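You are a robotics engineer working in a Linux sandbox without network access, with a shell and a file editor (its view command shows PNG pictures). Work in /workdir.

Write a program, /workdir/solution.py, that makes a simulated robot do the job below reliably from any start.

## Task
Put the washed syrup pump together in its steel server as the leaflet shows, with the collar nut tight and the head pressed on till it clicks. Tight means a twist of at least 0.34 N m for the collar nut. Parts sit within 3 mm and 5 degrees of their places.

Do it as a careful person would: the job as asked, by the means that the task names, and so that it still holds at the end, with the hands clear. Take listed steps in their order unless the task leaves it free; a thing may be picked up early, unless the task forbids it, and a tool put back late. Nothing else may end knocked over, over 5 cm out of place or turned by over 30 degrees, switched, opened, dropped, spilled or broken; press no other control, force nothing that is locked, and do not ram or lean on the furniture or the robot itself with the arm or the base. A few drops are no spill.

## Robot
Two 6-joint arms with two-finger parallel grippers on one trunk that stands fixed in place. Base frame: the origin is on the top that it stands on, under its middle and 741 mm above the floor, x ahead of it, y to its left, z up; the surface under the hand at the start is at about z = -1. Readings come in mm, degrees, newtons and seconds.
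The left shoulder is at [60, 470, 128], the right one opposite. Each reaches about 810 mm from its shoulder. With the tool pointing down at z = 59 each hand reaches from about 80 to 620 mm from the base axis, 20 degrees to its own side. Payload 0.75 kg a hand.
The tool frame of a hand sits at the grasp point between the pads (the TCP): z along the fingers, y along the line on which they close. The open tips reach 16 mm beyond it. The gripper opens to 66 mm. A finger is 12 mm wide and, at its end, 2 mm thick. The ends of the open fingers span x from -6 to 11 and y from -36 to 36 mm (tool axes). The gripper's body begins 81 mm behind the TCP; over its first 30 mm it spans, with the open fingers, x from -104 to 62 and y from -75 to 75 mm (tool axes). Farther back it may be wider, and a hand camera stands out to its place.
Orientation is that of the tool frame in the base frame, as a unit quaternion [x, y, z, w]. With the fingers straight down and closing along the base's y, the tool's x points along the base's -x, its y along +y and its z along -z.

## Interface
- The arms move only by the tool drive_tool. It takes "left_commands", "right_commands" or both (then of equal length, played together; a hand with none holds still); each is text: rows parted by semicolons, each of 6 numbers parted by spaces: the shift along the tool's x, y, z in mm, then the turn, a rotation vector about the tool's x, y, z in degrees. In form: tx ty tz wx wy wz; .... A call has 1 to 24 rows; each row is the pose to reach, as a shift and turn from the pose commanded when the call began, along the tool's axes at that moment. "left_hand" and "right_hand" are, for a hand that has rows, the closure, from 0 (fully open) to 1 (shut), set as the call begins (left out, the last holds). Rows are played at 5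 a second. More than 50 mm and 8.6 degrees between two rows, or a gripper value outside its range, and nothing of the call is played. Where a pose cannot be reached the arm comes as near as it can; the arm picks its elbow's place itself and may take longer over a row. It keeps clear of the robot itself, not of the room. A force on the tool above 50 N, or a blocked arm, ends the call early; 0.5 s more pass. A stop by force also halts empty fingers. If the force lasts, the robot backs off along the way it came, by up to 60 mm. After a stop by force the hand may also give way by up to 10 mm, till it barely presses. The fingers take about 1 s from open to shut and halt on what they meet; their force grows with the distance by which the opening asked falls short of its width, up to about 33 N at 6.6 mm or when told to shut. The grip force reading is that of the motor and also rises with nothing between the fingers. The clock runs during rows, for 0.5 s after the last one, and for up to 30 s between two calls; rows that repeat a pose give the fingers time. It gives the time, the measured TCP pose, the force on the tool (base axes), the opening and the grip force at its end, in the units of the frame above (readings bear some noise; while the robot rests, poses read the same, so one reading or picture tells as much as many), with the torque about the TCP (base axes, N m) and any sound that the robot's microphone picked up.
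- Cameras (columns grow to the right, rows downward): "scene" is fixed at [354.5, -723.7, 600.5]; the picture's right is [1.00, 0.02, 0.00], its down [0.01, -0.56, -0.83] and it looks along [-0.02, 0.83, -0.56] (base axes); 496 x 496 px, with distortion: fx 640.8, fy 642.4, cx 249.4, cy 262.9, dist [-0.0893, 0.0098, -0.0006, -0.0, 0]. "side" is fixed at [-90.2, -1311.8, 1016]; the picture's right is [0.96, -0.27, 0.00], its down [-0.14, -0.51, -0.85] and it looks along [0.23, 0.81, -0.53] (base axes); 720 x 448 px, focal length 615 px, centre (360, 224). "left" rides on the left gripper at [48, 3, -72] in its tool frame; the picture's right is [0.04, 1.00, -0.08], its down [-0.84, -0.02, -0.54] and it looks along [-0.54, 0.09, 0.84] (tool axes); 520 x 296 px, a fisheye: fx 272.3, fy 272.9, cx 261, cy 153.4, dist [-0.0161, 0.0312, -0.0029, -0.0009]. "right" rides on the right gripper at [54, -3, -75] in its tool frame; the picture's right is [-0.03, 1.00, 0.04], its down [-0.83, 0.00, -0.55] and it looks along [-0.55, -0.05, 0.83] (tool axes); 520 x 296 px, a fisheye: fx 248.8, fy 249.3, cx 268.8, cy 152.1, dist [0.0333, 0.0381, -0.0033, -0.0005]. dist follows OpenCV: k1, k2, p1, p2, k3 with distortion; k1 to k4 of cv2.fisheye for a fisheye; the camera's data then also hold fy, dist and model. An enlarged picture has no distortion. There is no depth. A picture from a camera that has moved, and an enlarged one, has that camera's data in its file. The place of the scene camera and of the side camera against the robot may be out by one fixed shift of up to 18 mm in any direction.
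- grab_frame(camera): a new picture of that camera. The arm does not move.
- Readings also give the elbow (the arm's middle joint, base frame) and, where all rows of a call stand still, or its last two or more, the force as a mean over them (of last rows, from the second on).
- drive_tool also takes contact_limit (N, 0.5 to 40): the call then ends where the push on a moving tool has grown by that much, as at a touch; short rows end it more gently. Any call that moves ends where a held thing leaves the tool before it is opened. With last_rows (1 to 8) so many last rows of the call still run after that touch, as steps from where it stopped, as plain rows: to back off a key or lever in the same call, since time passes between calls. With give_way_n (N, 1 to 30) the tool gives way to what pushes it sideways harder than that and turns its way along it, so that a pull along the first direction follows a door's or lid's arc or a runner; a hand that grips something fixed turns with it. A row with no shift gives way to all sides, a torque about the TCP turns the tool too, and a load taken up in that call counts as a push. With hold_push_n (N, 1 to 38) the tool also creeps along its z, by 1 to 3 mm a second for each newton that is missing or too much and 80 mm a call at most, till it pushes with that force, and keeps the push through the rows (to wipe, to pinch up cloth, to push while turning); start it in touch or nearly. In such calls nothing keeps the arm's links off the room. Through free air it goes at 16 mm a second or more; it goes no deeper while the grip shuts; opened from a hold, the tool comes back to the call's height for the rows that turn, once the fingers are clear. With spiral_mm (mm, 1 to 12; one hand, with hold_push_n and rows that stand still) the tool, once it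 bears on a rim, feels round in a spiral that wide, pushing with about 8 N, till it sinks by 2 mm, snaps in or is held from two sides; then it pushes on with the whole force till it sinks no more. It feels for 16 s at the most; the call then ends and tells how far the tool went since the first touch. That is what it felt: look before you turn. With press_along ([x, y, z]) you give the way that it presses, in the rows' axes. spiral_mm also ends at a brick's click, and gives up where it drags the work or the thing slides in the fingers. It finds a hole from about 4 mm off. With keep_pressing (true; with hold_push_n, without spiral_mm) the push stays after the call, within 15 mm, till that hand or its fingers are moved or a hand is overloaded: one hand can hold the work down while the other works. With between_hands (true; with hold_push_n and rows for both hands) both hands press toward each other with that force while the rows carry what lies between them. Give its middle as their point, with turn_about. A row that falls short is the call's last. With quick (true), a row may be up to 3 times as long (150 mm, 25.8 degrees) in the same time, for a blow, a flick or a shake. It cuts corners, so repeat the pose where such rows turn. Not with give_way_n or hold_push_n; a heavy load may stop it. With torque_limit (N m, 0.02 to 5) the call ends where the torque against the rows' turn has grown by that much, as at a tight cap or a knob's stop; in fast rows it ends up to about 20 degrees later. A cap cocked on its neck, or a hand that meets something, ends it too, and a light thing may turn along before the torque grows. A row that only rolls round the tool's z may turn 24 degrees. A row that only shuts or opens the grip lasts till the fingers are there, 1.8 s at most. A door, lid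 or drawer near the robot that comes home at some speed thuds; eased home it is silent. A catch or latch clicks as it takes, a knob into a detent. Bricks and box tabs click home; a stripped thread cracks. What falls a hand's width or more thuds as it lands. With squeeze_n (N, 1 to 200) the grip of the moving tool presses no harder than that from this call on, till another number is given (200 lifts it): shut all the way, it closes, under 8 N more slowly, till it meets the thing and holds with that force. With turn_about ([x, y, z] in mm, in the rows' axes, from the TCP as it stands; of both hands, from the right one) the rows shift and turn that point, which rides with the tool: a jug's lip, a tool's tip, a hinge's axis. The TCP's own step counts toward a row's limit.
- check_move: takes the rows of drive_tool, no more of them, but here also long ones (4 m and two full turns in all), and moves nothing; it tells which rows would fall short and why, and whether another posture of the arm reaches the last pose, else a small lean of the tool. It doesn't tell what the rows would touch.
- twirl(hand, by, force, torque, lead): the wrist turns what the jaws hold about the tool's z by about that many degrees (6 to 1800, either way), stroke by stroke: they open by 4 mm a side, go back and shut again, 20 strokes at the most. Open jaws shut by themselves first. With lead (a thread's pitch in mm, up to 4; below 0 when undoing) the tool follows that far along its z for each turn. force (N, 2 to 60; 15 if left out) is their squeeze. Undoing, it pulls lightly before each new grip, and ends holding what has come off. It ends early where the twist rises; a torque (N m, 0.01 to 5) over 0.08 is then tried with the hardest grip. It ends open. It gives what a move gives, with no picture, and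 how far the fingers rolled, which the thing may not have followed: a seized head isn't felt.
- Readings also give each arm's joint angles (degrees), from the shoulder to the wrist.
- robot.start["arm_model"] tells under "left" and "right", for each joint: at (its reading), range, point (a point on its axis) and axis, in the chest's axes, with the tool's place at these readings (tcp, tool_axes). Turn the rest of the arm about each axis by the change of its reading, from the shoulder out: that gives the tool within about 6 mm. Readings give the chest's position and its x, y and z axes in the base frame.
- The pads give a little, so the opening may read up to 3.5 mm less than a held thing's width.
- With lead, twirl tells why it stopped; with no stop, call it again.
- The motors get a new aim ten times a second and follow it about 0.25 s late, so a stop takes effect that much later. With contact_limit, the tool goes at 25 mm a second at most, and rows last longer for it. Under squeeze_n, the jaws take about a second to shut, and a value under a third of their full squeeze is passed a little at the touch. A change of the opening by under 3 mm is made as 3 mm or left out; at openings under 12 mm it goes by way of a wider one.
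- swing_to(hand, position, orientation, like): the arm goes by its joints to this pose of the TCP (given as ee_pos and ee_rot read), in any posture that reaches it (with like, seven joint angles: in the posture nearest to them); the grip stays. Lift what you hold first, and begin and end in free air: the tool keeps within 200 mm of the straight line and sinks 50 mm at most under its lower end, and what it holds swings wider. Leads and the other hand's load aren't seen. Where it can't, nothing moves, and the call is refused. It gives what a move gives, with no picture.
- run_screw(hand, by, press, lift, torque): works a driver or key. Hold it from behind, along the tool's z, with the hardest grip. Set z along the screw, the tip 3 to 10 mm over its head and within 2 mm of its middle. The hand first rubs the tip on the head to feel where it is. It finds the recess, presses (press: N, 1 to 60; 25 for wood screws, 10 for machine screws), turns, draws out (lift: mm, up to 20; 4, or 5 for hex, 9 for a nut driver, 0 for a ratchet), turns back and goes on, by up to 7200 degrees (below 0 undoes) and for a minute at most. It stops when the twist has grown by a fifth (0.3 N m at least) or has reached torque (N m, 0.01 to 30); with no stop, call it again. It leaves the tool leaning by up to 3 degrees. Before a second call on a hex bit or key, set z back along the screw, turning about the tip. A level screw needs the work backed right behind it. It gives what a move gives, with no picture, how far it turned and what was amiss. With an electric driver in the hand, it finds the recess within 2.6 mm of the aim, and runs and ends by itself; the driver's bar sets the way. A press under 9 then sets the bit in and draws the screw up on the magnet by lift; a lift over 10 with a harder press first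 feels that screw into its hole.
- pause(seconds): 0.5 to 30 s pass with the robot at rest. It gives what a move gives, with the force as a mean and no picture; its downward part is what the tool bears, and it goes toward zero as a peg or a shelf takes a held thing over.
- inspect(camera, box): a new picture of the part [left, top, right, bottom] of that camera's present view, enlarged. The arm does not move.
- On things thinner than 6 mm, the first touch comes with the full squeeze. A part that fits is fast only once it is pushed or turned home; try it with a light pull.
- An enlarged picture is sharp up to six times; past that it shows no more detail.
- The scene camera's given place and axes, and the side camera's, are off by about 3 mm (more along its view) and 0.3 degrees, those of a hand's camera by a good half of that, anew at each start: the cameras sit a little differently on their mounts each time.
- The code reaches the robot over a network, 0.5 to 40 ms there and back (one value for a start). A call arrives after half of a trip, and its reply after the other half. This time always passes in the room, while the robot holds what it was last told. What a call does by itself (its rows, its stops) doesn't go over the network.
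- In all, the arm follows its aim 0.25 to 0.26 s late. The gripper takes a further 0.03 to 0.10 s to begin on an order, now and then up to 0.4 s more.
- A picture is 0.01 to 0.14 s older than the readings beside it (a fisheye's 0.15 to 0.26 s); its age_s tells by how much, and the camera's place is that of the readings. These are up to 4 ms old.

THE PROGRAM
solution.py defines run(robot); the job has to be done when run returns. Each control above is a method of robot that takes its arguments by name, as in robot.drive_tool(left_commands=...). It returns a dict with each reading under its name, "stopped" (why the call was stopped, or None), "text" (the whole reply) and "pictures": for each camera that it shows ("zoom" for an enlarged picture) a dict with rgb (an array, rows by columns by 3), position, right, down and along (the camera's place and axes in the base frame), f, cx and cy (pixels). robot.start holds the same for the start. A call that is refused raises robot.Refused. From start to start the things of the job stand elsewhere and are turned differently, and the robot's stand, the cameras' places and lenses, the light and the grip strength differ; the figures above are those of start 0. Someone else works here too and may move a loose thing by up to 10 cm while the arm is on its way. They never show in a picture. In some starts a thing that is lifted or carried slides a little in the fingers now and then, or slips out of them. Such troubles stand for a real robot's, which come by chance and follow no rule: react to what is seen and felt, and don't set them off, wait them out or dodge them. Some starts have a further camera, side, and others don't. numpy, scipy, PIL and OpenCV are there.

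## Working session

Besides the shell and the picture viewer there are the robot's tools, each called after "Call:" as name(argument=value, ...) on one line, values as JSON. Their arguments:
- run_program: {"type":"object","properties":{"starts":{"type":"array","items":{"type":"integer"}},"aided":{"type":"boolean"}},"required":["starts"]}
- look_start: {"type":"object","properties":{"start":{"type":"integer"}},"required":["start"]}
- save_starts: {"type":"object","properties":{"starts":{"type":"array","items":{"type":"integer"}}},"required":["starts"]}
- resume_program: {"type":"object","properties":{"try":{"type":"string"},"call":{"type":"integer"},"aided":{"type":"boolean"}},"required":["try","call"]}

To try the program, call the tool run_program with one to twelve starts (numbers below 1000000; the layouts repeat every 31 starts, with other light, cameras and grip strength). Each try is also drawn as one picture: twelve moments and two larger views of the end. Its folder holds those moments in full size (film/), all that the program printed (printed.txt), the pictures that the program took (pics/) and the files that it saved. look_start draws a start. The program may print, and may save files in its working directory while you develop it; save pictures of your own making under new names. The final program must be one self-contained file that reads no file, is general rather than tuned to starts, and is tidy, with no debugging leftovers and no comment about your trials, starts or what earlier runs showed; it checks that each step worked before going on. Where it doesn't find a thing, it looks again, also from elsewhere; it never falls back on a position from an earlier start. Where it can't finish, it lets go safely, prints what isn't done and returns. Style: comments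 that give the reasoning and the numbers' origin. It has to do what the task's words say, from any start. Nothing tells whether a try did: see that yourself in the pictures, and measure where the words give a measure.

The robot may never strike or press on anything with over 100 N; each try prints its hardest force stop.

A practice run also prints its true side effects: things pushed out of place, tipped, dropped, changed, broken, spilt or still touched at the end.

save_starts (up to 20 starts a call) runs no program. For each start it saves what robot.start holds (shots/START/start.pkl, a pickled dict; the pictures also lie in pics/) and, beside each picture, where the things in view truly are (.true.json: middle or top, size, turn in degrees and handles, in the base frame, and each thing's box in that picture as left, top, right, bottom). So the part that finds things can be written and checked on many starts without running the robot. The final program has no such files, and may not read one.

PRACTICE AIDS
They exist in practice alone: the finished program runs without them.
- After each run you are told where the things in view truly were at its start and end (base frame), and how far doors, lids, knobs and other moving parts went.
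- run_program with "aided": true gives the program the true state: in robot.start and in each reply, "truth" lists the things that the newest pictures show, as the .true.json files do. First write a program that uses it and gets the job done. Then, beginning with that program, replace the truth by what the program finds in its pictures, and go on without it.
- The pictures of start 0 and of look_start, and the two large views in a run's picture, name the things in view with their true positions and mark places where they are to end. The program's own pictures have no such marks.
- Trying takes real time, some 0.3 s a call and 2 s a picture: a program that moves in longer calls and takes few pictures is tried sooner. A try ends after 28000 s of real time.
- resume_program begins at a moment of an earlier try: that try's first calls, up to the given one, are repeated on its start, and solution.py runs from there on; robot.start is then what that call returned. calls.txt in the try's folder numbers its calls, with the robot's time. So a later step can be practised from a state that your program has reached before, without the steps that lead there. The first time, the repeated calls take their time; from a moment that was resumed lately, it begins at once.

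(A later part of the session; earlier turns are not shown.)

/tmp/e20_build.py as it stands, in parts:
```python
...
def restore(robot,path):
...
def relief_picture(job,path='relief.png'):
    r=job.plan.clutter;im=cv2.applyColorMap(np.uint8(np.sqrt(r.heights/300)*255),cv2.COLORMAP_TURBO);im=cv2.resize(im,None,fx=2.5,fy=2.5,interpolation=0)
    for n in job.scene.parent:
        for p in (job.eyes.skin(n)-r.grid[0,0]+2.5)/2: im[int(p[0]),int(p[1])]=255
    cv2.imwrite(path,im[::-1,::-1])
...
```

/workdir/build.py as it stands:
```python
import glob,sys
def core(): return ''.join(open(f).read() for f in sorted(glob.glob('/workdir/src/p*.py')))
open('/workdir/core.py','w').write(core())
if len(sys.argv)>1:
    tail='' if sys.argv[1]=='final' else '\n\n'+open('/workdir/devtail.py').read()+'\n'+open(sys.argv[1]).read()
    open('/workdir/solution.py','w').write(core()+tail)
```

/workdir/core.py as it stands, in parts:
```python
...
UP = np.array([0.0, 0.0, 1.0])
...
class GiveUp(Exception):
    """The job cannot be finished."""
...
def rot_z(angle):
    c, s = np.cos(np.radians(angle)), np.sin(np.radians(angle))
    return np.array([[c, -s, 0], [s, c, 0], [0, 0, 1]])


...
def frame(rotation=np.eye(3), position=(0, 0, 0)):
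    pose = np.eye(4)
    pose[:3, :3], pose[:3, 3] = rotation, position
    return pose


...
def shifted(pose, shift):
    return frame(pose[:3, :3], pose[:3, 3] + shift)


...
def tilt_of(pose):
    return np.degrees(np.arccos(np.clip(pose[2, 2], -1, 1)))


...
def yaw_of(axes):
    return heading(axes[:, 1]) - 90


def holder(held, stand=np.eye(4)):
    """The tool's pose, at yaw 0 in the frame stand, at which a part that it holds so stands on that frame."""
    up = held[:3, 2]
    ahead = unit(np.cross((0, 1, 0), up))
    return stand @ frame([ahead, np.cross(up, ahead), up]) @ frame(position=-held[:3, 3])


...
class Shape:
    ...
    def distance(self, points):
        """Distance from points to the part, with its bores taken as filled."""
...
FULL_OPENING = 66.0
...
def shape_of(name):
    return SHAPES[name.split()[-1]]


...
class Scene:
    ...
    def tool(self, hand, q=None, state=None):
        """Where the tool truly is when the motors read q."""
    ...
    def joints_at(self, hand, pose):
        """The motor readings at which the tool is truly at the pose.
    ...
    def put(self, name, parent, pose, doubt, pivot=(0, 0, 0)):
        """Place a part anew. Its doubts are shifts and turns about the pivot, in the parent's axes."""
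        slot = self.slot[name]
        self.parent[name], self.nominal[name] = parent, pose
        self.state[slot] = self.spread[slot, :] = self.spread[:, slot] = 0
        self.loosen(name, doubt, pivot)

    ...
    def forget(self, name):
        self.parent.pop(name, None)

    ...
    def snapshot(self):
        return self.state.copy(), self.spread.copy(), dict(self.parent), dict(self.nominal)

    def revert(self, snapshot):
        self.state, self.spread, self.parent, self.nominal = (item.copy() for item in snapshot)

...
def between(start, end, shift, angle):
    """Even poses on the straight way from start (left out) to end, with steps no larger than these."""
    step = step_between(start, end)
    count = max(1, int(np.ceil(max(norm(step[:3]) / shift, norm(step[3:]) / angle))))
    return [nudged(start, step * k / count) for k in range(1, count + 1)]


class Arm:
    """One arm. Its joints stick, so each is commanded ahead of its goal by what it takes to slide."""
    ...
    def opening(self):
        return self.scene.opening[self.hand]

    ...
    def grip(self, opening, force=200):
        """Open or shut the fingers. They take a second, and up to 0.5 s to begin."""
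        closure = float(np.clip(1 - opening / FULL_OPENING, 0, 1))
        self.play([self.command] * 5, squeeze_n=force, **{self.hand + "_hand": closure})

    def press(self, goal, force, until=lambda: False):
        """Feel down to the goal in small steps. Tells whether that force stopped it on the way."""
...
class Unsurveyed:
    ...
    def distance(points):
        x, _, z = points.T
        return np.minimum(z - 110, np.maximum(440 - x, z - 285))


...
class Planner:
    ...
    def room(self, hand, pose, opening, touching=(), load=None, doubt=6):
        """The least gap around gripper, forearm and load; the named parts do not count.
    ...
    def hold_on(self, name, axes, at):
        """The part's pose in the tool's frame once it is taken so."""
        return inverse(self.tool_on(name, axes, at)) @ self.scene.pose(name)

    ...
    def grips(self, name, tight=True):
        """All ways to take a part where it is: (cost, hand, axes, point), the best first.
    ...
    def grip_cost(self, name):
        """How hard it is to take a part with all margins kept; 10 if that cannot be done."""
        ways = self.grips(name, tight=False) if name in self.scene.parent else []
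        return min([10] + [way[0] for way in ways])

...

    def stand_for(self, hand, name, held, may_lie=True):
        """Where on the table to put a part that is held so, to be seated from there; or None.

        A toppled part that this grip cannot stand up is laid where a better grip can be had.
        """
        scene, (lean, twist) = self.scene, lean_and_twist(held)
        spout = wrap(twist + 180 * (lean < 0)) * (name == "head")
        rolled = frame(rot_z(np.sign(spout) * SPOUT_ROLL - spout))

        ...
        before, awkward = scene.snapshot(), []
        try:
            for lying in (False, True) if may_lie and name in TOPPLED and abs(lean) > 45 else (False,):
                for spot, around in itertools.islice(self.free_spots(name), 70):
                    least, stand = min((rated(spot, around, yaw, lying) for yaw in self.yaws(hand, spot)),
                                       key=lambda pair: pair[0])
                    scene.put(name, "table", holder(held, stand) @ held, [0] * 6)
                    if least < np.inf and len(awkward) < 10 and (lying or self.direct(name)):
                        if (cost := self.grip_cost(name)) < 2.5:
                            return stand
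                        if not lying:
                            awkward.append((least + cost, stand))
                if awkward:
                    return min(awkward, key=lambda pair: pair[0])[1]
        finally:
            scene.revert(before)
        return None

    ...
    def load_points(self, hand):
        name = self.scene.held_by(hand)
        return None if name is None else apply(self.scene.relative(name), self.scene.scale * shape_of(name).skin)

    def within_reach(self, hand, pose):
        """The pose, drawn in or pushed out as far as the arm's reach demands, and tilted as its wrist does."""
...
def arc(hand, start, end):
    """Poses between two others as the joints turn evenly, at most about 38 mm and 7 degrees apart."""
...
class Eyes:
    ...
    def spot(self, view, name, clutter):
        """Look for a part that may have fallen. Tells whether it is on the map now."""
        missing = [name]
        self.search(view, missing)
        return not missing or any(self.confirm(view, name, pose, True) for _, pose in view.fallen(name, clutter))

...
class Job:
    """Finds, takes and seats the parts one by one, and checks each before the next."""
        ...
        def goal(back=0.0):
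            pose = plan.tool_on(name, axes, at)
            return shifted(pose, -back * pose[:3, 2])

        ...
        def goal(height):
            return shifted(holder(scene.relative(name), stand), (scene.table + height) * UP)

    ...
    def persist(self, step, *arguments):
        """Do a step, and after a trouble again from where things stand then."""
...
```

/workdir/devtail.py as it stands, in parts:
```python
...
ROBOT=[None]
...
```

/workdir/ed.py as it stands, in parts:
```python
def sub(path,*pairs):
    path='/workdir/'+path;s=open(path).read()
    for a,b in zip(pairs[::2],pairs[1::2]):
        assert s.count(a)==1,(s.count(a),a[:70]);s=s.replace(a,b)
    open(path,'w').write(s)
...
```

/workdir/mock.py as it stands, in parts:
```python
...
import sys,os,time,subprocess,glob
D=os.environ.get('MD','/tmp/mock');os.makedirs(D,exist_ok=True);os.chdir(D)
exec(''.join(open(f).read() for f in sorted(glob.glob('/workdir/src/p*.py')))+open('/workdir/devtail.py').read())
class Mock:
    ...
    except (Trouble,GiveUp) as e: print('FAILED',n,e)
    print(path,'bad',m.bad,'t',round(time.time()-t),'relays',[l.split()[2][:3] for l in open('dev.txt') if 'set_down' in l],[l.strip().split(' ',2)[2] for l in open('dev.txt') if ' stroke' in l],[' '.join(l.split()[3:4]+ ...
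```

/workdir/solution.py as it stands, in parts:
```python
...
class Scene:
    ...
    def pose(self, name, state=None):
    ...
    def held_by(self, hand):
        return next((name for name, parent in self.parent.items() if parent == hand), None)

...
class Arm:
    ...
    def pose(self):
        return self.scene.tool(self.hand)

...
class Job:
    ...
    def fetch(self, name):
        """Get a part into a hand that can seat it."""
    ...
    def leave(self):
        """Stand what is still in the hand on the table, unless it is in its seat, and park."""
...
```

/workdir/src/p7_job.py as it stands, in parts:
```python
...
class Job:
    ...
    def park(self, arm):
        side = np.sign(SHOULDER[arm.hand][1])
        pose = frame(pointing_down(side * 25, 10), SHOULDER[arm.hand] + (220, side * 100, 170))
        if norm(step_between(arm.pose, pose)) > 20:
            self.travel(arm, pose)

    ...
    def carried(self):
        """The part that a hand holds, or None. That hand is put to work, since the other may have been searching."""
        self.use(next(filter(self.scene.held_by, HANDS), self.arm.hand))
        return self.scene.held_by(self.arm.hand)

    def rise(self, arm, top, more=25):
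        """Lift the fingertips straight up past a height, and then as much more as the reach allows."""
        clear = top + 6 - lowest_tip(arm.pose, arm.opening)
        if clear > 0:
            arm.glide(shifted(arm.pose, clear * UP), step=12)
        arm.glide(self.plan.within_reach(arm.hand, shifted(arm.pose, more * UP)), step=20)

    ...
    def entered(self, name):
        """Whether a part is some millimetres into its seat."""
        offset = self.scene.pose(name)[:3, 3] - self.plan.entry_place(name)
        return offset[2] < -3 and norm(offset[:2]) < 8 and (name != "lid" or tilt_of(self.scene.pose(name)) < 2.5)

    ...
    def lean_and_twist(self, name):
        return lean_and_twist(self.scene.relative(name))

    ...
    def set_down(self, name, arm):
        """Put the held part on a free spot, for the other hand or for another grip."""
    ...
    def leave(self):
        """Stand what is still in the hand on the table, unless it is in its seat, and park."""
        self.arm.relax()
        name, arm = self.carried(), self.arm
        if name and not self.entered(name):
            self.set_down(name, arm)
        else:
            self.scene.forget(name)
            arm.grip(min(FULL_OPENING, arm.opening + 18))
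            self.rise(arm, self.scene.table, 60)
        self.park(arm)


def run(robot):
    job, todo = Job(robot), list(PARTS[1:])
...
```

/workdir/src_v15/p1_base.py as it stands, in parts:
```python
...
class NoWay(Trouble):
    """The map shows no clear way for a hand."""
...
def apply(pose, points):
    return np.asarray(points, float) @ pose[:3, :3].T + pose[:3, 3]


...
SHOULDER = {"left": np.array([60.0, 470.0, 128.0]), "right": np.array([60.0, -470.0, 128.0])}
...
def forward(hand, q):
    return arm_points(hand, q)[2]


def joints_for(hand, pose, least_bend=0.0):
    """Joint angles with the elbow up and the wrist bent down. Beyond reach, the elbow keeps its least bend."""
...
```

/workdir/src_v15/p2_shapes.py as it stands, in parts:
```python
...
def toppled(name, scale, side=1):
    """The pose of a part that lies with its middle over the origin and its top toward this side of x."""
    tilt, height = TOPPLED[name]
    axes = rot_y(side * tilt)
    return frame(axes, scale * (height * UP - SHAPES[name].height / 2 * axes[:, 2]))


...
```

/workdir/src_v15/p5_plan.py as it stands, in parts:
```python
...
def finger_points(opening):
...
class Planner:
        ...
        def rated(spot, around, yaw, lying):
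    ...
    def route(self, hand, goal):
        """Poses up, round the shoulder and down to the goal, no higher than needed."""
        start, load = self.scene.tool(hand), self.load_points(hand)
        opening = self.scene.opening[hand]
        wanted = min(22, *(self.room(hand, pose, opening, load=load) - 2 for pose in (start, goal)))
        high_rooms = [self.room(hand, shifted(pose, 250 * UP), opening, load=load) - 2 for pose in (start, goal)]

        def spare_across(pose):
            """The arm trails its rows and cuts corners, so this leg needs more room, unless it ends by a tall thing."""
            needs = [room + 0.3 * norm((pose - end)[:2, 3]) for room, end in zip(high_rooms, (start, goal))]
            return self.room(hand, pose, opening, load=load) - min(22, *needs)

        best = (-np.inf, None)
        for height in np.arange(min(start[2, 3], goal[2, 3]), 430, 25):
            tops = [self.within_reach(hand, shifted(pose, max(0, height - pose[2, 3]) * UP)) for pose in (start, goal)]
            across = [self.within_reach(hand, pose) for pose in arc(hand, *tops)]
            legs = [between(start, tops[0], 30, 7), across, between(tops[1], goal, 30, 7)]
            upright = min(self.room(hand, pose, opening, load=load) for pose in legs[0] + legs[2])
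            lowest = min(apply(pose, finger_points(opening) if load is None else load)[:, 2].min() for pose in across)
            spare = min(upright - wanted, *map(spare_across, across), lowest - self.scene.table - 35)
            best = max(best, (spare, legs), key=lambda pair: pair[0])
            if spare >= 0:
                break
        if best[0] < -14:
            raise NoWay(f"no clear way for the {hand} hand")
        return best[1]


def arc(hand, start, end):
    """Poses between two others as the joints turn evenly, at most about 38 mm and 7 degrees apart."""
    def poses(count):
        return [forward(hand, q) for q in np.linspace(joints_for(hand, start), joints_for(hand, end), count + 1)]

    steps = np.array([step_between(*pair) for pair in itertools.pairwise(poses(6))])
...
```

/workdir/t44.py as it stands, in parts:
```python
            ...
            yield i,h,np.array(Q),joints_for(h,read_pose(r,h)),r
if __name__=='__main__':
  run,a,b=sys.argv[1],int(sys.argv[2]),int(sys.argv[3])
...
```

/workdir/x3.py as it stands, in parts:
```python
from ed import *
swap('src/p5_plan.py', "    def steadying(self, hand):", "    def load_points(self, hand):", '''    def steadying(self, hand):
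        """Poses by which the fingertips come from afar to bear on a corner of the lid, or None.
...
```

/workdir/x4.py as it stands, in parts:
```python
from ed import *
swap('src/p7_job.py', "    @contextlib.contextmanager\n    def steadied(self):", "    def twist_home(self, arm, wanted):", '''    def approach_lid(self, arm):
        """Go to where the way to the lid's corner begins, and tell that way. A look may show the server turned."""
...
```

Call:
run_program(starts=[432,409])

```text
start 432: the program ran to its end; ended at 1096 s after 811 calls; force stops 0; side effects: none; picture: runs/072_start432/film.png
truly, at the start (base frame, mm): syrup server middle [455.0, 70.0, 38.0], turned -170.0 degrees; server lid middle [427.0, 231.0, 6.0], turned 45.0 degrees; pump cylinder middle [306.0, 341.0, 39.0], turned -23.0 degrees; valve ball middle [462.0, -155.0, -2.0], turned 155.0 degrees; pump spring middle [404.0, 349.0, 12.0], turned 83.0 degrees; pump plunger middle [436.0, -98.0, 40.0], turned 54.0 degrees; portion ring middle [158.0, -9.0, -2.0], turned 112.0 degrees; valve ball middle [249.0, 225.0, -2.0], turned 163.0 degrees; collar nut middle [282.0, -60.0, 2.0], turned -45.0 degrees; pump head middle [254.0, -149.0, 6.0], turned -25.0 degrees; ball rest middle [272.0, 41.0, -4.0], turned -103.0 degrees; letter tile middle [397.0, 448.0, -1.0], turned -21.0 degrees; letter tile middle [301.0, 416.0, -1.0], turned -51.0 degrees; letter tile middle [326.0, 513.0, -1.0], turned -105.0 degrees; letter tile middle [493.0, 489.0, -1.0], turned -118.0 degrees; letter tile middle [394.0, 562.0, -1.0], turned -85.0 degrees
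truly, at the end (base frame, mm): syrup server middle [455.0, 70.0, 38.0], turned -170.0 degrees; server lid middle [455.0, 70.0, 91.0], turned 10.0 degrees; pump cylinder middle [456.0, 69.0, 66.0], turned -42.0 degrees; valve ball middle [456.0, 70.0, 159.0], turned -123.0 degrees; pump spring middle [457.0, 71.0, 51.0], turned 66.0 degrees; pump plunger middle [456.0, 70.0, 119.0], turned 48.0 degrees; portion ring middle [456.0, 69.0, 124.0], turned 145.0 degrees; valve ball middle [456.0, 69.0, 30.0], turned -49.0 degrees; collar nut middle [455.0, 70.0, 107.0], turned 140.0 degrees; pump head middle [459.0, 47.0, 168.0], turned 10.0 degrees; letter tile middle [248.0, 560.0, -1.0], turned -87.0 degrees; letter tile middle [326.0, 513.0, -1.0], turned -105.0 degrees; letter tile middle [234.0, 490.0, -1.0], turned 21.0 degrees; letter tile middle [394.0, 562.0, -1.0], turned -85.0 degrees; letter tile middle [301.0, 416.0, -1.0], turned -51.0 degrees; letter tile middle [397.0, 448.0, -1.0], turned -21.0 degrees
The nut is tight: the twist reads 0.52 N m.
The head has clicked on, and the pump is together.

start 409: the program ran to its end; ended at 1126 s after 858 calls; force stops 0; side effects: none; picture: runs/072_start409/film.png
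truly, at the start (base frame, mm): syrup server middle [416.0, -204.0, 43.0], turned -78.0 degrees; server lid middle [285.0, 200.0, 9.0], turned -1.0 degrees; pump cylinder middle [439.0, -37.0, 44.0], turned -106.0 degrees; valve ball middle [284.0, -303.0, 1.0], turned -89.0 degrees; pump spring middle [456.0, 229.0, 16.0], turned 146.0 degrees; pump plunger middle [226.0, 48.0, 45.0], turned 72.0 degrees; portion ring middle [224.0, -265.0, 1.0], turned -176.0 degrees; valve ball middle [501.0, -94.0, 1.0], turned 75.0 degrees; collar nut middle [391.0, -353.0, 5.0], turned -83.0 degrees; pump head middle [324.0, 63.0, 9.0], turned -164.0 degrees; letter tile middle [419.0, 458.0, 2.0], turned -54.0 degrees; letter tile middle [324.0, 466.0, 2.0], turned -77.0 degrees; letter tile middle [357.0, 396.0, 2.0], turned 28.0 degrees; scrap tray middle [298.0, -401.0, 5.0], turned -62.0 degrees; letter tile middle [442.0, 356.0, 2.0], turned -82.0 degrees; letter tile middle [253.0, 419.0, 2.0], turned -35.0 degrees
truly, at the end (base frame, mm): syrup server middle [420.0, -201.0, 43.0], turned -81.0 degrees; server lid middle [420.0, -200.0, 98.0], turned -81.0 degrees; pump cylinder middle [420.0, -200.0, 72.0], turned -123.0 degrees; valve ball middle [419.0, -201.0, 170.0], turned -168.0 degrees; pump spring middle [420.0, -200.0, 56.0], turned 37.0 degrees; pump plunger middle [419.0, -201.0, 128.0], turned 35.0 degrees; portion ring middle [420.0, -200.0, 132.0], turned 171.0 degrees; collar nut middle [420.0, -200.0, 114.0], turned 54.0 degrees; pump head middle [416.0, -177.0, 179.0], turned -171.0 degrees; letter tile middle [324.0, 466.0, 2.0], turned -77.0 degrees; letter tile middle [210.0, 465.0, 2.0], turned -129.0 degrees; letter tile middle [253.0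, 419.0, 2.0], turned -35.0 degrees; letter board middle [352.0, 703.0, 2.0], turned -89.0 degrees; letter tile middle [419.0, 458.0, 2.0], turned -54.0 degrees; scrap tray middle [298.0, -401.0, 5.0], turned -62.0 degrees; letter tile middle [357.0, 396.0, 2.0], turned 28.0 degrees
The nut is tight: the twist reads 0.57 N m.
The head has clicked on, and the pump is together.
```

```bash
cd /workdir && cp solution.py final_v16.py && cp -r src src_v16 && cat runs/070_start400/printed.txt && cat > t81.py <<'EOF'
exec(open('/workdir/t30.py').read())
job=restore(None,'071_start400/ck_cylinder.pkl');sc,plan=job.scene,job.plan
print({n:sc.pose(n)[:3,3].round() for n in sc.parent}, sc.table)
import inspect
print(toppled("cylinder",sc.scale))
relief_picture(job,'/tmp/relief.png')
EOF
python3 t81.py; grep -n "def toppled" -A16 src/p2_shapes.py; grep -n "^TOPPLED" -B3 -A3 src/p2_shapes.py; tail -30 runs/070_start400/calls.txt | cut -c1-200
```

```text
Trying again: stopped in row 6 (right hand): the held thing left the tool; the commanded pose is now the measured one.
Trying again: no clear way for the right hand.
Trying again: no clear way for the right hand.
Trying again: stopped in row 5 (right hand): the held thing left the tool; the commanded pose is now the measured one.
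Trying again: no clear way for the right hand.
Trying again: no clear way for the right hand.
Trying again: no clear way for the right hand.
Not done: cylinder, inlet ball, spring, plunger, nut, ring, outlet ball, head (no clear way for the right hand).
The hand is not parked (no clear way for the right hand).
{'server': array([ 381., -126.,   -4.]), 'head': array([ 459., -274.,   -4.]), 'ring': array([469., -33.,  -4.]), 'nut': array([141., -43.,  -4.]), 'lid': array([ 381., -126.,   87.]), 'cylinder': array([ 278., -330.,   -4.]), 'plunger': array([188.,  83.,  -4.]), 'spring': array([418.,  44.,  -4.]), 'inlet ball': array([ 208., -157.,   -4.]), 'outlet ball': array([189.,  14.,  -4.])} -3.806529611385893
[[  0.04   0.     1.   -50.05]
 [  0.     1.     0.     0.  ]
 [ -1.     0.     0.04  17.73]
 [  0.     0.     0.     1.  ]]
196:def toppled(name, scale, side=1):
197-    """The pose of a part that lies with its middle over the origin and its top toward this side of x."""
198-    tilt, height = TOPPLED[name]
199-    axes = rot_y(side * tilt)
200-    return frame(axes, scale * (height * UP - SHAPES[name].height / 2 * axes[:, 2]))
201-
202-
203-def upended(name, scale):
204-    """The pose of a part that lies on its top."""
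205-    return frame(turn((180, 0, 0)), scale * SHAPES[name].height * UP)
206-
207-
208-# The gripper in tool axes, measured in pictures from the side. A finger is a wedge; each row
209-# is one cut through it: z, x from and to, and y from and to beyond half the opening.
210-FINGER = np.array([(16.5, -1.4, 8.7, 0.0, 1.2), (-31, -17.9, 21.0, 4.4, 22.0),
211-                   (-47, -24.0, 30.0, 6.5, 26.0), (-70, -24.0, 30.0, 8.0, 27.0)])
212-# The three edges of a fingertip that stand out against the table in the hand's own camera.
187-        tubes=[(0, 15.65, 0, 18), (0, 22.5, 17.5, 25.4), (0, 18.55, 20, 29.3)], period=360),
188-}
189-# A part that falls may land on its side. From their sizes: the axis's tilt then, and the middle's height.
190:TOPPLED = {"cylinder": (87.6, 19.75), "spring": (90.0, 12.2), "plunger": (93.2, 11.65),
191-           "nut": (90.0, 27.4), "ring": (90.0, 14.6), "head": (68.6, 19.9)}
192-SPOUT_ROLL = 78.4            # the toppled head rolls till its spout, this far from straight down, meets the table
193-UPENDING = ("nut", "head")   # these may land on their tops; the ring is alike at both ends
324 487.5 s inspect
325 505.2 s drive_tool
326 506.6 s drive_tool
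327 507.9 s drive_tool
328 507.9 s grab_frame
329 508.1 s inspect
330 509.9 s drive_tool
331 509.9 s inspect
332 511.4 s drive_tool
333 511.4 s inspect
334 513.0 s drive_tool
335 514.3 s drive_tool
336 515.6 s drive_tool
337 516.9 s drive_tool
338 518.2 s drive_tool
339 519.5 s drive_tool
340 520.9 s drive_tool
341 523.1 s drive_tool
342 524.9 s drive_tool
343 524.9 s inspect
344 533.2 s drive_tool
345 534.5 s drive_tool
346 536.2 s drive_tool
347 544.1 s drive_tool
348 545.4 s drive_tool
349 547.1 s drive_tool
350 555.1 s drive_tool
351 556.4 s drive_tool
352 558.1 s drive_tool
353 565.9 s drive_tool
```

View /workdir/runs/070_start400/film.png

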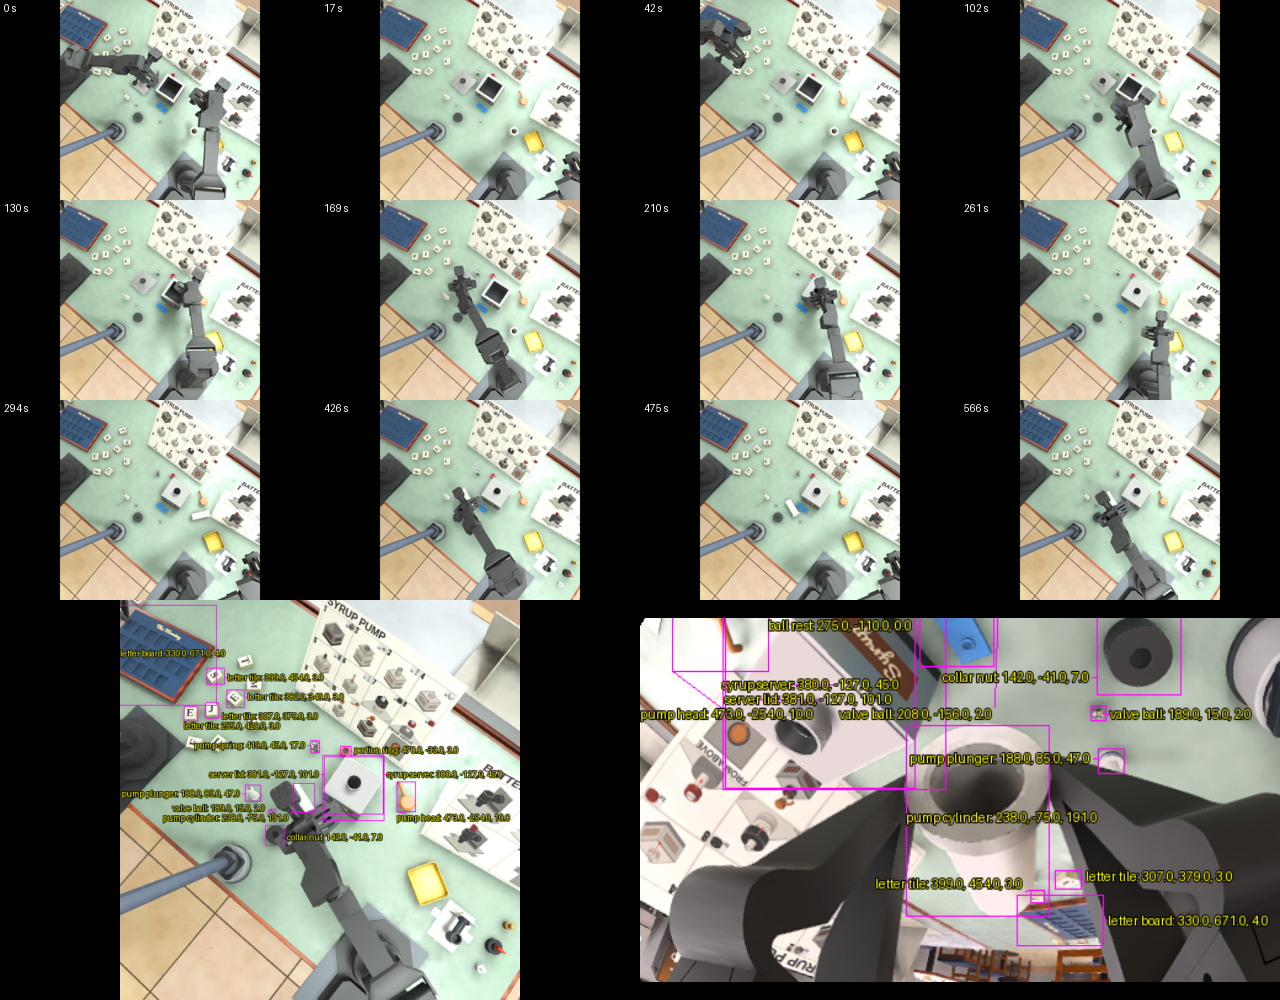

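```bash
cd /workdir && cat > t82.py <<'EOF'
import sys
ARGS=sys.argv[1:];sys.argv=sys.argv[:1]
exec(open('/workdir/mock.py').read())
import traceback
def case(path,name,x,y,hd,verbose=True):
    open('dev.txt','w');m=Mock();m.bad=0;job=m.job=restore(m,path);sc,plan=job.scene,job.plan
    [a.__dict__.setdefault('band',Arm.BAND) for a in job.arms.values()];sc.__dict__.setdefault('pinned',{});plan.__dict__.setdefault('failed',[]);job.eyes.doubtful=[];plan.most_load=10.8
    sc.put(name,'table',frame(rot_z(hd),(x,y,0))@toppled(name,sc.scale),[0]*6);m.name=name
    _r=plan.route
    def route(hand,goal):
        try: return _r(hand,goal)
        except NoWay:
            load=plan.load_points(hand);o=sc.opening[hand];start=sc.tool(hand)
            print('NOWAY from',traceback.extract_stack()[-3].name,'start',start[:3,3].round(),round(yaw_of(start)),round(180-tilt_of(start)),sc.joints_at(hand,start).round(),'goal',goal[:3,3].round(),round(yaw_of(goal)),round(180-tilt_of(goal)),sc.joints_at(hand,goal).round())
            print(' rooms',[round(plan.room(hand,p,o,load=load)) for p in(start,goal)])
            for height in (150,250,350,425):
                tops=[plan.within_reach(hand,shifted(p,max(0,height-p[2,3])*UP)) for p in(start,goal)]
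                ac=[plan.within_reach(hand,p) for p in arc(hand,*tops)]
                print(' ',height,[[round(plan.room(hand,p,o,load=load)) for p in leg] for leg in(between(start,tops[0],30,7),ac,between(tops[1],goal,30,7))])
            raise GiveUp('noway')
    plan.route=route;t=time.time()
    try: job.persist(job.install,name);print('ok')
    except (Trouble,GiveUp) as e: print('FAILED',e)
    if verbose: print(''.join(l[:170]+'\n'*(len(l)>170) for l in open('dev.txt') if any(k in l for k in('stand_for','relay','take','set_down','TROUBLE'))),round(time.time()-t))
if __name__=='__main__' and not ARGS:
    case('071_start400/ck_cylinder.pkl','cylinder',238,-75,-110)
    case('071_start400/ck_cylinder.pkl','cylinder',365,-262,-35)
EOF
python3 t82.py
```

```text
NOWAY from set_down start [ 220. -117.   59.] 70 23 [ 70.   4. 123. -18.  36.  13.] goal [206. -74. 118.] -171 67 [ 94.  17. 114. -73.  74. -51.]
 rooms [19, 11]
  150 [[22, 22, 22, 22], [22, 22, 22, 22, 22, 22, 22, 22, 22, 22, 22, 20, 15, 10, 8, 8, 10, 9, 8, 11], [11, 11]]
  250 [[22, 22, 22, 22, 22, 22, 22], [22, 22, 22, 22, 22, 22, 22, 22, 22, 22, 21, 16, 11, 7, 6, 7, 11, 17, 16], [16, 16, 16, 11, 11]]
  350 [[22, 22, 22, 22, 22, 22, 22, 22, 22, 22], [22, 22, 22, 22, 22, 22, 22, 22, 22, 22, 20, 15, 9, 5, 4, 5, 10, 16, 16], [16, 16, 16, 16, 16, 16, 11, 11]]
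  425 [[22, 22, 22, 22, 22, 22, 22, 22, 22, 22, 22, 22, 22], [22, 22, 22, 22, 22, 22, 22, 22, 22, 21, 18, 16, 12, 6, 2, 2, 4, 8, 15, 16], [16, 16, 16, 16, 16, 16, 16, 16, 16, 11, 11]]
FAILED noway
#0 stand_for right cylinder (array([216., -72.,   0.]), -171, 0) 
#0 relay cylinder ('right', 70, 23, 0) 
#15 take cylinder right open 42.163022463504454 lean/twist [-67.4 168.3] mid [ 3.45  0.   10.01] 
#15 stand_for right cylinder (array([216., -72.,   0.]), -171, 0) 
 19
NOWAY from set_down start [210. -37.  59.] 38 30 [ 78.  14. 110. -32.  37.  64.] goal [206. -74. 120.] -171 57 [ 92.  14. 111. -63.  69. -62.]
 rooms [22, 9]
  150 [[22, 22, 22, 22], [22, 22, 22, 22, 22, 22, 22, 22, 22, 22, 18, 7, -2, -9, -12, -11, -12, -13, -15, -14, -8, 1, 11, 17], [15, 9]]
  250 [[22, 22, 22, 22, 22, 22, 22], [22, 22, 22, 22, 22, 22, 22, 22, 22, 22, 19, 8, -1, -9, -12, -12, -12, -13, -16, -14, -9, 0, 11, 17], [17, 17, 17, 17, 9]]
  350 [[22, 22, 22, 22, 22, 22, 22, 22, 22, 22], [22, 22, 22, 22, 22, 22, 22, 22, 22, 22, 20, 9, 0, -8, -12, -12, -12, -13, -16, -15, -9, 0, 10, 17], [17, 17, 17, 17, 17, 17, 17, 9]]
  425 [[22, 22, 22, 22, 22, 22, 22, 22, 22, 22, 22, 22, 22], [22, 22, 22, 22, 22, 22, 22, 22, 22, 22, 19, 9, 0, -8, -12, -13, -12, -13, -16, -15, -10, -1, 10, 17], [17, 17, 17, 17, 17, 17, 17, 17, 17, 17, 9]]
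FAILED noway
#0 stand_for right cylinder None 
#0 stand_for right cylinder None 
#0 stand_for right cylinder None 
#0 stand_for right cylinder None 
#0 stand_for right cylinder None 
#0 stand_for right cylinder None 
#0 stand_for right cylinder None 
#0 stand_for right cylinder None 
#0 stand_for right cylinder None 
#0 stand_for right cylinder None 
#0 stand_for right cylinder (array([288.,  23.,  18.]), 38, 88) 
#0 relay cylinder ('right', -215, 10, -24) cpu21
#16 take cylinder right open 42.163022463504454 lean/twist [ -77.  -179.3] mid [26.96  0.1   4.6 ] 
#16 stand_for right cylinder (array([288.,  23.,  18.]), 38, 88) 
#31 set_down cylinder  
#31 stand_for right cylinder (array([216., -72.,   0.]), -171, 0) 
#31 relay cylinder ('right', 38, 30, 0) cpu10
#46 take cylinder right open 42.163022463504454 lean/twist [ -57.2 -179.1] mid [ 3.46 -0.   10.03] 
#46 stand_for right cylinder (array([216., -72.,   0.]), -171, 0) 
 56
```

```bash
cd /workdir && cat > /tmp/ed2.py <<'EOF'
import sys; sys.path.insert(0,'/workdir')
from ed import *
sub('src/p5_plan.py', '''        best = (-np.inf, None)
        for height in np.arange(min(start[2, 3], goal[2, 3]), 430, 25):
            tops = [self.within_reach(hand, shifted(pose, max(0, height - pose[2, 3]) * UP)) for pose in (start, goal)]
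            across = [self.within_reach(hand, pose) for pose in arc(hand, *tops)]
            legs = [between(start, tops[0], 30, 7), across, between(tops[1], goal, 30, 7)]
            upright = min(self.room(hand, pose, opening, load=load) for pose in legs[0] + legs[2])
            lowest = min(apply(pose, finger_points(opening) if load is None else load)[:, 2].min() for pose in across)
            spare = min(upright - wanted, *map(spare_across, across), lowest - self.scene.table - 35)
            best = max(best, (spare, legs), key=lambda pair: pair[0])
            if spare >= 0:
                break
        if best[0] < -14:
            raise NoWay(f"no clear way for the {hand} hand")
        return best[1]


def arc(hand, start, end):
    """Poses between two others as the joints turn evenly, at most about 38 mm and 7 degrees apart."""
    def poses(count):
        return [forward(hand, q) for q in np.linspace(joints_for(hand, start), joints_for(hand, end), count + 1)]
''', '''        def rated(height, bow):
            tops = [self.within_reach(hand, shifted(pose, max(0, height - pose[2, 3]) * UP)) for pose in (start, goal)]
            across = [self.within_reach(hand, pose) for pose in arc(hand, *tops, bow)]
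            legs = [between(start, tops[0], 30, 7), across, between(tops[1], goal, 30, 7)]
            upright = min(self.room(hand, pose, opening, load=load) for pose in legs[0] + legs[2])
            lowest = min(apply(pose, finger_points(opening) if load is None else load)[:, 2].min() for pose in across)
            return min(upright - wanted, *map(spare_across, across), lowest - self.scene.table - 35), legs

        best = (-np.inf, None)
        for bow in (0, 12, 24):   # a tool that turns on the way may swing too close to the camera mast
            for height in np.arange(min(start[2, 3], goal[2, 3]), 430, 25):
                best = max(best, rated(height, bow), key=lambda pair: pair[0])
                if best[0] >= 0:
                    break
            if best[0] >= -14:
                return best[1]
        raise NoWay(f"no clear way for the {hand} hand")


def arc(hand, start, end, bow):
    """Poses between two others as the joints turn evenly, at most about 38 mm and 7 degrees apart.

    Halfway the arm has swung out to its own side by the bow, in degrees.
    """
    def poses(count):
        path = np.linspace(joints_for(hand, start), joints_for(hand, end), count + 1)
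        path[:, 0] += np.sign(SHOULDER[hand][1]) * bow * np.sin(np.linspace(0, np.pi, count + 1))
        return [forward(hand, q) for q in path]
''')
sub('src/p7_job.py', '''        if name and not self.entered(name):
            self.set_down(name, arm)
        else:
            self.scene.forget(name)
            arm.grip(min(FULL_OPENING, arm.opening + 18))
            self.rise(arm, self.scene.table, 60)
        self.park(arm)
''', '''        if name and not self.entered(name):
            with contextlib.suppress(Trouble):
                self.set_down(name, arm)
        if self.carried():   # at least let it rest on what is under it
            arm.press(shifted(arm.pose, (self.scene.table - arm.pose[2, 3]) * UP), 7)
            self.scene.forget(name)
        arm.grip(min(FULL_OPENING, arm.opening + 18))
        self.rise(arm, self.scene.table, 60)
        self.park(arm)
''')
EOF
python3 /tmp/ed2.py && grep -n "arc(" src/*.py && grep -n "def joints_for" -A22 src/p1_base.py && python3 t82.py
```

```text
src/p5_plan.py:547:            across = [self.within_reach(hand, pose) for pose in arc(hand, *tops, bow)]
src/p5_plan.py:564:def arc(hand, start, end, bow):
177:def joints_for(hand, pose, least_bend=0.0):
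178-    """Joint angles with the elbow up and the wrist bent down. Beyond reach, the elbow keeps its least bend."""
179-    wrist = pose[:3, 3] - WRIST_TO_TCP * pose[:3, 2] - SHOULDER[hand]
180-    upper = norm(UPPER_ARM)
181-    cosine = np.clip((wrist @ wrist - upper ** 2 - FOREARM ** 2) / (2 * upper * FOREARM), -1, 1)
182-    bend = max(np.arccos(cosine), np.radians(least_bend))
183-    slope = np.arctan2(norm(wrist[:2]), wrist[2]) - np.arctan2(FOREARM * np.sin(bend),
184-                                                               upper + FOREARM * np.cos(bend))
185-    waist = heading(wrist)
186-    shoulder, elbow = np.degrees(slope) - UPPER_ARM_SKEW, np.degrees(bend) + UPPER_ARM_SKEW
187-    rest = (rot_z(waist) @ rot_y(shoulder + elbow)).T @ pose[:3, :3]
188-    return np.array([waist, shoulder, elbow, heading(rest[:, 2]), tilt_of(rest),
189-                     heading((-rest[2, 0], rest[2, 1]))])
190-
191-
192-def in_range(q):
193-    """Whether these joints, counted from the waist on, are within their ranges."""
194-    return bool(np.all((q > JOINT_LOW[:len(q)]) & (q < JOINT_HIGH[:len(q)])))
195-
196-
197-def shoulder_load(q, weight):
198-    """Gravity's torque on the shoulder (N m) with this weight in the hand, for links of 2.2 kg in all.
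199-
ok
#0 stand_for right cylinder (array([216., -72.,   0.]), -171, 0) 
#0 relay cylinder ('right', 70, 23, 0) cpu8
#15 take cylinder right open 42.163022463504454 lean/twist [-67.4 168.3] mid [ 3.45  0.   10.01] 
#15 stand_for right cylinder (array([216., -72.,   0.]), -171, 0) 
#30 set_down cylinder  cpu8
#47 take cylinder right open 42.163022463504454 lean/twist [ 14.5 -71.8] mid [ 3.5  0.  10. ] 
 28
ok
#0 stand_for right cylinder None 
#0 stand_for right cylinder None 
#0 stand_for right cylinder None 
#0 stand_for right cylinder None 
#0 stand_for right cylinder None 
#0 stand_for right cylinder None 
#0 stand_for right cylinder None 
#0 stand_for right cylinder None 
#0 stand_for right cylinder None 
#0 stand_for right cylinder None 
#0 stand_for right cylinder (array([288.,  23.,  18.]), 38, 88) 
#0 relay cylinder ('right', -215, 10, -24) cpu21
#16 take cylinder right open 42.163022463504454 lean/twist [ -77.  -179.3] mid [26.96  0.1   4.6 ] 
#16 stand_for right cylinder (array([288.,  23.,  18.]), 38, 88) 
#31 set_down cylinder  
#31 stand_for right cylinder (array([216., -72.,   0.]), -171, 0) 
#31 relay cylinder ('right', 38, 30, 0) cpu9
#46 take cylinder right open 42.163022463504454 lean/twist [ -57.2 -179.1] mid [ 3.46 -0.   10.03] 
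#46 stand_for right cylinder (array([216., -72.,   0.]), -171, 0) 
#62 set_down cylinder  cpu8
#78 take cylinder right open 42.163022463504454 lean/twist [ 14.5 -59.1] mid [ 3.5  0.  10. ] 
 63
```

```bash
cd /workdir && sed -i 's/(self.scene.table - arm.pose\[2, 3\]) \* UP), 7)/(self.scene.table - arm.pose[2, 3]) * UP), 12)/' src/p7_job.py && cat > t83.py <<'EOF'
import sys,glob,os
src=''.join(open(f).read() for f in sorted(glob.glob('/workdir/src/p*.py')))
src=src.replace('''                        if (cost := self.grip_cost(name)) < 2.5:
                            return stand
''','''                        cost = self.grip_cost(name);p=shifted(holder(held, stand), scene.table * UP)
                        print('  ',lying,spot.round(),round(least,1),round(cost,1),round(yaw_of(p)),scene.joints_at(hand,p).round())
''')
os.chdir('/tmp/mock');exec(src+open('/workdir/devtail.py').read())
class Z: n=0
ROBOT[0]=Z
job=restore(None,'071_start400/ck_cylinder.pkl');sc,plan=job.scene,job.plan
for name,top in (('cylinder',0),('cylinder',1),('nut',0),('plunger',0)):
    b=sc.snapshot()
    if top: sc.put(name,'table',frame(rot_z(-110),(238,-75,0))@toppled(name,sc.scale),[0]*6)
    g=plan.grips(name)[0];held=plan.hold_on(name,*g[2:]);print(name,g[1],lean_and_twist(held))
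    t=time.time();plan.stand_for(g[1],name,held,False);print(time.time()-t);sc.revert(b)
EOF
python3 t83.py
```

```text
cylinder right (np.float64(14.99999999998569), np.float64(-32.74304037667077))
   False [248.  -8.  -4.] 0.8 0.3 68 [67. 21. 86.  3. 59. -1.]
   False [264.   8.  -4.] 0.8 0.3 67 [66. 25. 80.  3. 61. -1.]
   False [248.   8.  -4.] 0.8 0.3 69 [67. 24. 82.  3. 61. -1.]
   False [264.  -8.  -4.] 0.8 0.3 66 [65. 22. 85.  3. 60. -1.]
   False [264.  24.  -4.] 0.8 0.3 68 [66. 28. 75.  2. 63. -1.]
   False [248.  24.  -4.] 0.8 0.3 69 [68. 27. 77.  2. 62. -1.]
   False [248. -24.  -4.] 0.8 0.3 67 [66. 18. 91.  3. 57. -1.]
   False [232. -24.  -4.] 0.8 0.3 69 [68. 17. 92.  3. 57. -2.]
   False [264.  40.  -4.] 0.8 0.3 68 [67. 31. 70.  2. 65. -1.]
   False [248.  40.  -4.] 0.8 0.3 70 [68. 30. 72.  2. 64. -1.]
56.3731005191803
cylinder right (np.float64(-67.5999999999798), np.float64(168.67049650831513))
   False [216. -72.  -4.] 3.4 0.3 -171 [ 94.  21. 115. -75.  73. -47.]
   False [200. -88.  -4.] 7.8 0.3 -170 [ 97.  18. 119. -74.  73. -45.]
   False [ 200. -104.   -4.] 2.8 0.3 -171 [ 97.  17. 122. -74.  74. -43.]
   False [216. -88.  -4.] 2.8 0.3 -172 [ 94.  19. 118. -74.  73. -45.]
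   False [ 184. -104.   -4.] 2.9 0.3 -49 [ 40.  17. 123.  77.  76.  42.]
20.748883962631226
nut left (np.float64(7.016709298527859e-15), np.float64(50.97869517061503))
   False [248.  -8.  -4.] 0.8 0.3 -84 [-68.  41.  70.  -3.  70.  15.]
   False [264.   8.  -4.] 0.9 0.4 -6 [-65.  38.  75.  -3.  69. -60.]
   False [264.  -8.  -4.] 1.0 0.4 -7 [-66.  41.  69.  -3.  71. -60.]
   False [248.   8.  -4.] 0.9 0.4 -8 [-67.  37.  77.  -3.  68. -60.]
   False [264.  24.  -4.] 0.9 0.3 -5 [-65.  35.  80.  -3.  66. -60.]
   False [264.  40.  -4.] 0.9 0.3 -65 [-64.  33.  83.  -3.  65.  -0.]
   False [248.  24.  -4.] 0.9 0.4 -82 [-67.  35.  81.  -3.  66.  15.]
   False [200. -56.  -4.] 0.8 0.3 -75 [-75.  48.  58.  -3.  76.  -0.]
   False [184. -56.  -4.] 0.8 0.3 -77 [-76.  47.  59.  -3.  76.  -0.]
   False [248. -24.  -4.] 0.8 0.3 -84 [-69.  44.  65.  -3.  73.  15.]
49.671772956848145
plunger left (np.float64(14.99999999998569), np.float64(71.73522208839329))
   False [248.  -8.  -4.] 0.8 0.3 -69 [-68.  25.  82.  -2.  58.  -0.]
   False [264.   8.  -4.] 0.8 0.3 -66 [-66.  24.  85.  -2.  57.  -0.]
   False [248.   8.  -4.] 0.8 0.3 -68 [-68.  23.  87.  -2.  57.  -0.]
   False [264.  -8.  -4.] 0.8 0.3 -67 [-67.  27.  81.  -2.  59.  -0.]
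   False [248.  24.  -4.] 0.8 0.3 -67 [-67.  20.  91.  -2.  55.  -0.]
   False [232. -24.  -4.] 0.8 0.3 -71 [-70.  27.  79.  -2.  60.  -0.]
   False [264.  24.  -4.] 0.8 0.3 -65 [-65.  21.  89.  -2.  56.  -0.]
   False [248. -24.  -4.] 0.8 0.3 -69 [-69.  28.  78.  -2.  60.  -0.]
   False [264.  40.  -4.] 0.8 0.3 -65 [-64.  18.  93.  -2.  55.  -0.]
   False [216. -40.  -4.] 0.8 0.3 -73 [-73.  29.  76.  -2.  61.  -0.]
57.34737491607666
```

```bash
cd /workdir && ls runs/0[4-7]*/ck_head.pkl | wc -l && cat > t84.py <<'EOF'
exec(open('/workdir/t82.py').read())
seed=int(ARGS[0]);rng=np.random.default_rng(seed);T0=time.time()
runs=sorted(p.split('/')[-2] for p in glob.glob('/workdir/runs/0[4-7]*/ck_head.pkl'))
while time.time()-T0<float(ARGS[1]):
    run_=rng.choice(runs);name=str(rng.choice(['cylinder','plunger','spring','head'],p=[.35,.35,.15,.15]));path=f'{run_}/ck_{name}.pkl'
    try: job=restore(None,path)
    except Exception as e: continue
    sc,plan=job.scene,job.plan
    if name not in sc.parent: continue
    a,b=sc.pose(name)[:2,3],sc.pose('server')[:2,3]
    for _ in range(200):
        xy=a+(b-a)*rng.uniform(0,1)+rng.normal(0,35,2);hd=rng.uniform(-180,180)
        pts=apply(frame(rot_z(hd),(*xy,sc.table))@toppled(name,sc.scale),shape_of(name).skin)
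        if plan.distance(pts,(name,)).min()>3: break
    print(path,xy.round(),round(hd),'server',b.round(),end=' ',flush=True);t=time.time()
    try: case(path,name,*xy,hd,False)
    except Exception as e: print('EXC',repr(e)[:100])
    print('   sets',sum('set_down' in l for l in open('dev.txt')),round(time.time()-t),flush=True)
EOF
(MD=/tmp/mockA OMP_NUM_THREADS=1 timeout 500 python3 t84.py 1 380 > /tmp/a.txt 2>&1 &) ; MD=/tmp/mockB OMP_NUM_THREADS=1 timeout 500 python3 t84.py 2 380 > /tmp/b.txt 2>&1; sleep 15; cat /tmp/a.txt /tmp/b.txt | cut -c1-220
```

```text
84
047_start226/ck_head.pkl [ 270. -244.] -28 server [ 405. -158.] Trying again: no place to put the head down.
#15 head TROUBLE no place to put the head down
Trying again: no place to put the head down.
#18 head TROUBLE no place to put the head down
Trying again: no place to put the head down.
#21 head TROUBLE no place to put the head down
Trying again: no place to put the head down.
#24 head TROUBLE no place to put the head down
Trying again: no place to put the head down.
#27 head TROUBLE no place to put the head down
Trying again: no place to put the head down.
#30 head TROUBLE no place to put the head down
Trying again: no place to put the head down.
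#33 head TROUBLE no place to put the head down
FAILED no place to put the head down
   sets 8 49
047_start231/ck_spring.pkl [464. 152.] 91 server [420.  59.] ok
   sets 1 15
061_start323/ck_cylinder.pkl [488. 152.] 166 server [439.  -7.] ok
   sets 1 20
048_start230/ck_spring.pkl [455. 151.] 169 server [442.  46.] 061_start323/ck_cylinder.pkl [355.  88.] 82 server [439.  -7.] ok
   sets 1 23
043_start142/ck_cylinder.pkl [526. 128.] 141 server [369. 158.] ok
   sets 1 25
061_start326/ck_cylinder.pkl [258. 291.] 65 server [392.  35.] ok
   sets 1 25
060_start318/ck_spring.pkl [419. 243.] 96 server [364.  28.] ok
   sets 1 24
060_start318/ck_cylinder.pkl [415. -82.] 167 server [366.  28.] ok
   sets 1 30
045_start197/ck_cylinder.pkl [213. 164.] 173 server [413. -97.] ok
   sets 1 21
045_start157/ck_cylinder.pkl [ 239. -111.] 8 server [ 459. -242.] ok
   sets 1 25
047_start217/ck_cylinder.pkl [ 287. -127.] 166 server [ 213. -220.] ok
   sets 1 19
044_start161/ck_cylinder.pkl [415. -65.] -113 server [ 422. -204.] ok
   sets 1 46
041_start65/ck_plunger.pkl [212. -90.] -149 server [409. -51.] ok
   sets 1 34
042_start105/ck_plunger.pkl [ 469. -302.] 138 server [ 389. -159.] ok
   sets 2 67
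043_start142/ck_plunger.pkl [284. 197.] 88 server [370. 157.] ok
   sets 1 22
050_start279/ck_plunger.pkl [366.  13.] -92 server [ 216. -219.] ok
   sets 1 32
```

```bash
cd /workdir && cat > t85.py <<'EOF'
exec(open('/workdir/t82.py').read())
Job.ATTEMPTS=1
if ARGS[0]=='h': case('047_start226/ck_head.pkl','head',270,-244,-28)
else: case('048_start230/ck_spring.pkl','spring',455,151,169)
EOF
(MD=/tmp/mockA OMP_NUM_THREADS=1 timeout 70 python3 t85.py s > /tmp/a.txt 2>&1 &) ; MD=/tmp/mockB OMP_NUM_THREADS=1 timeout 100 python3 t85.py h; sleep 45; cat /tmp/a.txt; cut -c1-160 /tmp/mockA/dev.txt | head -50
```

```text
FAILED no place to put the head down
#0 stand_for right head None 
#0 stand_for right head None 
#0 stand_for right head None 
#0 stand_for right head None 
#0 stand_for right head None 
#0 stand_for right head None 
#0 stand_for right head None 
#0 stand_for right head None 
#0 stand_for right head (array([318.,  33.,  14.]), -43, 69) 
#0 relay head ('right', -28, 10, 0) cpu18
#15 take head right open 42.333437542003765 lean/twist [78.6  0.8] mid [ 3.48 -0.   10.01] 
#15 stand_for right head None 
#15 set_down raised Trouble('no place to put the head down')
 31
  #4 l ser:90/100/0.0 plu:90/100/0.0 spr:90/100/0.0
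#4 bears_out spring (array([475.79, 146.96,   3.98]), 90) 
#4 direct spring None 
#4 relay spring None 
#30 server_shift [ 20.61 -14.15   0.  ] cpu187
```

```bash
cd /workdir && awk 'length>120{print FILENAME": "FNR}' src/*.py; cat > t86.py <<'EOF'
exec(open('/workdir/t82.py').read())
m=Mock();m.bad=0;job=m.job=restore(m,'071_start400/ck_cylinder.pkl');m.name='cylinder';open('dev.txt','w')
job.fetch('cylinder');job.rise(job.arm,job.scene.table,100);print(job.arm.pose[:3,3])
job.plan.stand_for=lambda *a:None
job.leave();print(job.arm.pose[:3,3],job.arm.opening,job.scene.held_by(job.arm.hand));print(open('dev.txt').read()[-300:])
EOF
(MD=/tmp/mockA OMP_NUM_THREADS=1 python3 t86.py x > /tmp/a.txt 2>&1 &); OMP_NUM_THREADS=1 python3 mock.py 050_start285; cat /tmp/a.txt; python3 build.py final && cp solution.py final_v17.py && cp -r src src_v17 && sed -n '/def leave/,$p' solution.py
```

```text
The nut is tight: the twist reads 0.60 N m.
DONE calls 604 cpu 70 z 88.0 off [0. 0.] tilt 0.0 yaw 0.0
050_start285 bad 0 t 70 relays ['lid', 'spr'] ['right [ 7.  0. 36. 90.]', 'left [inf  0.  0.  0.]', 'right [ 7.  0. 36. 90.]', 'right [ 7.  0. 36. 90.]', 'right [ 7.  0. 36. 90.]', 'right [ 7.  0. 36. 90.]', 'right [ 7.  0. 36. 90.]', 'right [ 7.  0. 36. 90.]'] ['left 9.7', 'right 9.8'] 10.8
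[ 278.62 -329.52  232.91]
[ 280.01 -570.01  297.98] 60.163022463504454 None

  #15 r cyl:90/100/0.0 hea:90/100/0.0
#15 take cylinder right open 42.163022463504454 lean/twist [ 13.8 -32.8] mid [ 3.52  0.   10.01] 
#15 fetch cylinder  
#17 set_down raised Trouble('no place to put the cylinder down')
#68 press firm False miss [-0.11  0.13 -0.05  0.04  0.03  0.04] F [0, 0, 0] 

    def leave(self):
        """Stand what is still in the hand on the table, unless it is in its seat, and park."""
        self.arm.relax()
        name, arm = self.carried(), self.arm
        if name and not self.entered(name):
            with contextlib.suppress(Trouble):
                self.set_down(name, arm)
        if self.carried():   # at least let it rest on what is under it
            arm.press(shifted(arm.pose, (self.scene.table - arm.pose[2, 3]) * UP), 12)
            self.scene.forget(name)
        arm.grip(min(FULL_OPENING, arm.opening + 18))
        self.rise(arm, self.scene.table, 60)
        self.park(arm)


def run(robot):
    job, todo = Job(robot), list(PARTS[1:])
    try:
        job.persist(job.survey)
        while todo:
            job.persist(job.install, todo[0])
            todo.pop(0)
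        print("The head has clicked on, and the pump is together.")
    except Exception as trouble:   # whatever ends the job, the hand still has to let go
        print(f"Not done: {', '.join(todo)} ({trouble}).")
    try:
        job.leave()
    except (Trouble, robot.Refused) as trouble:
        print(f"The hand is not parked ({trouble}).")
```

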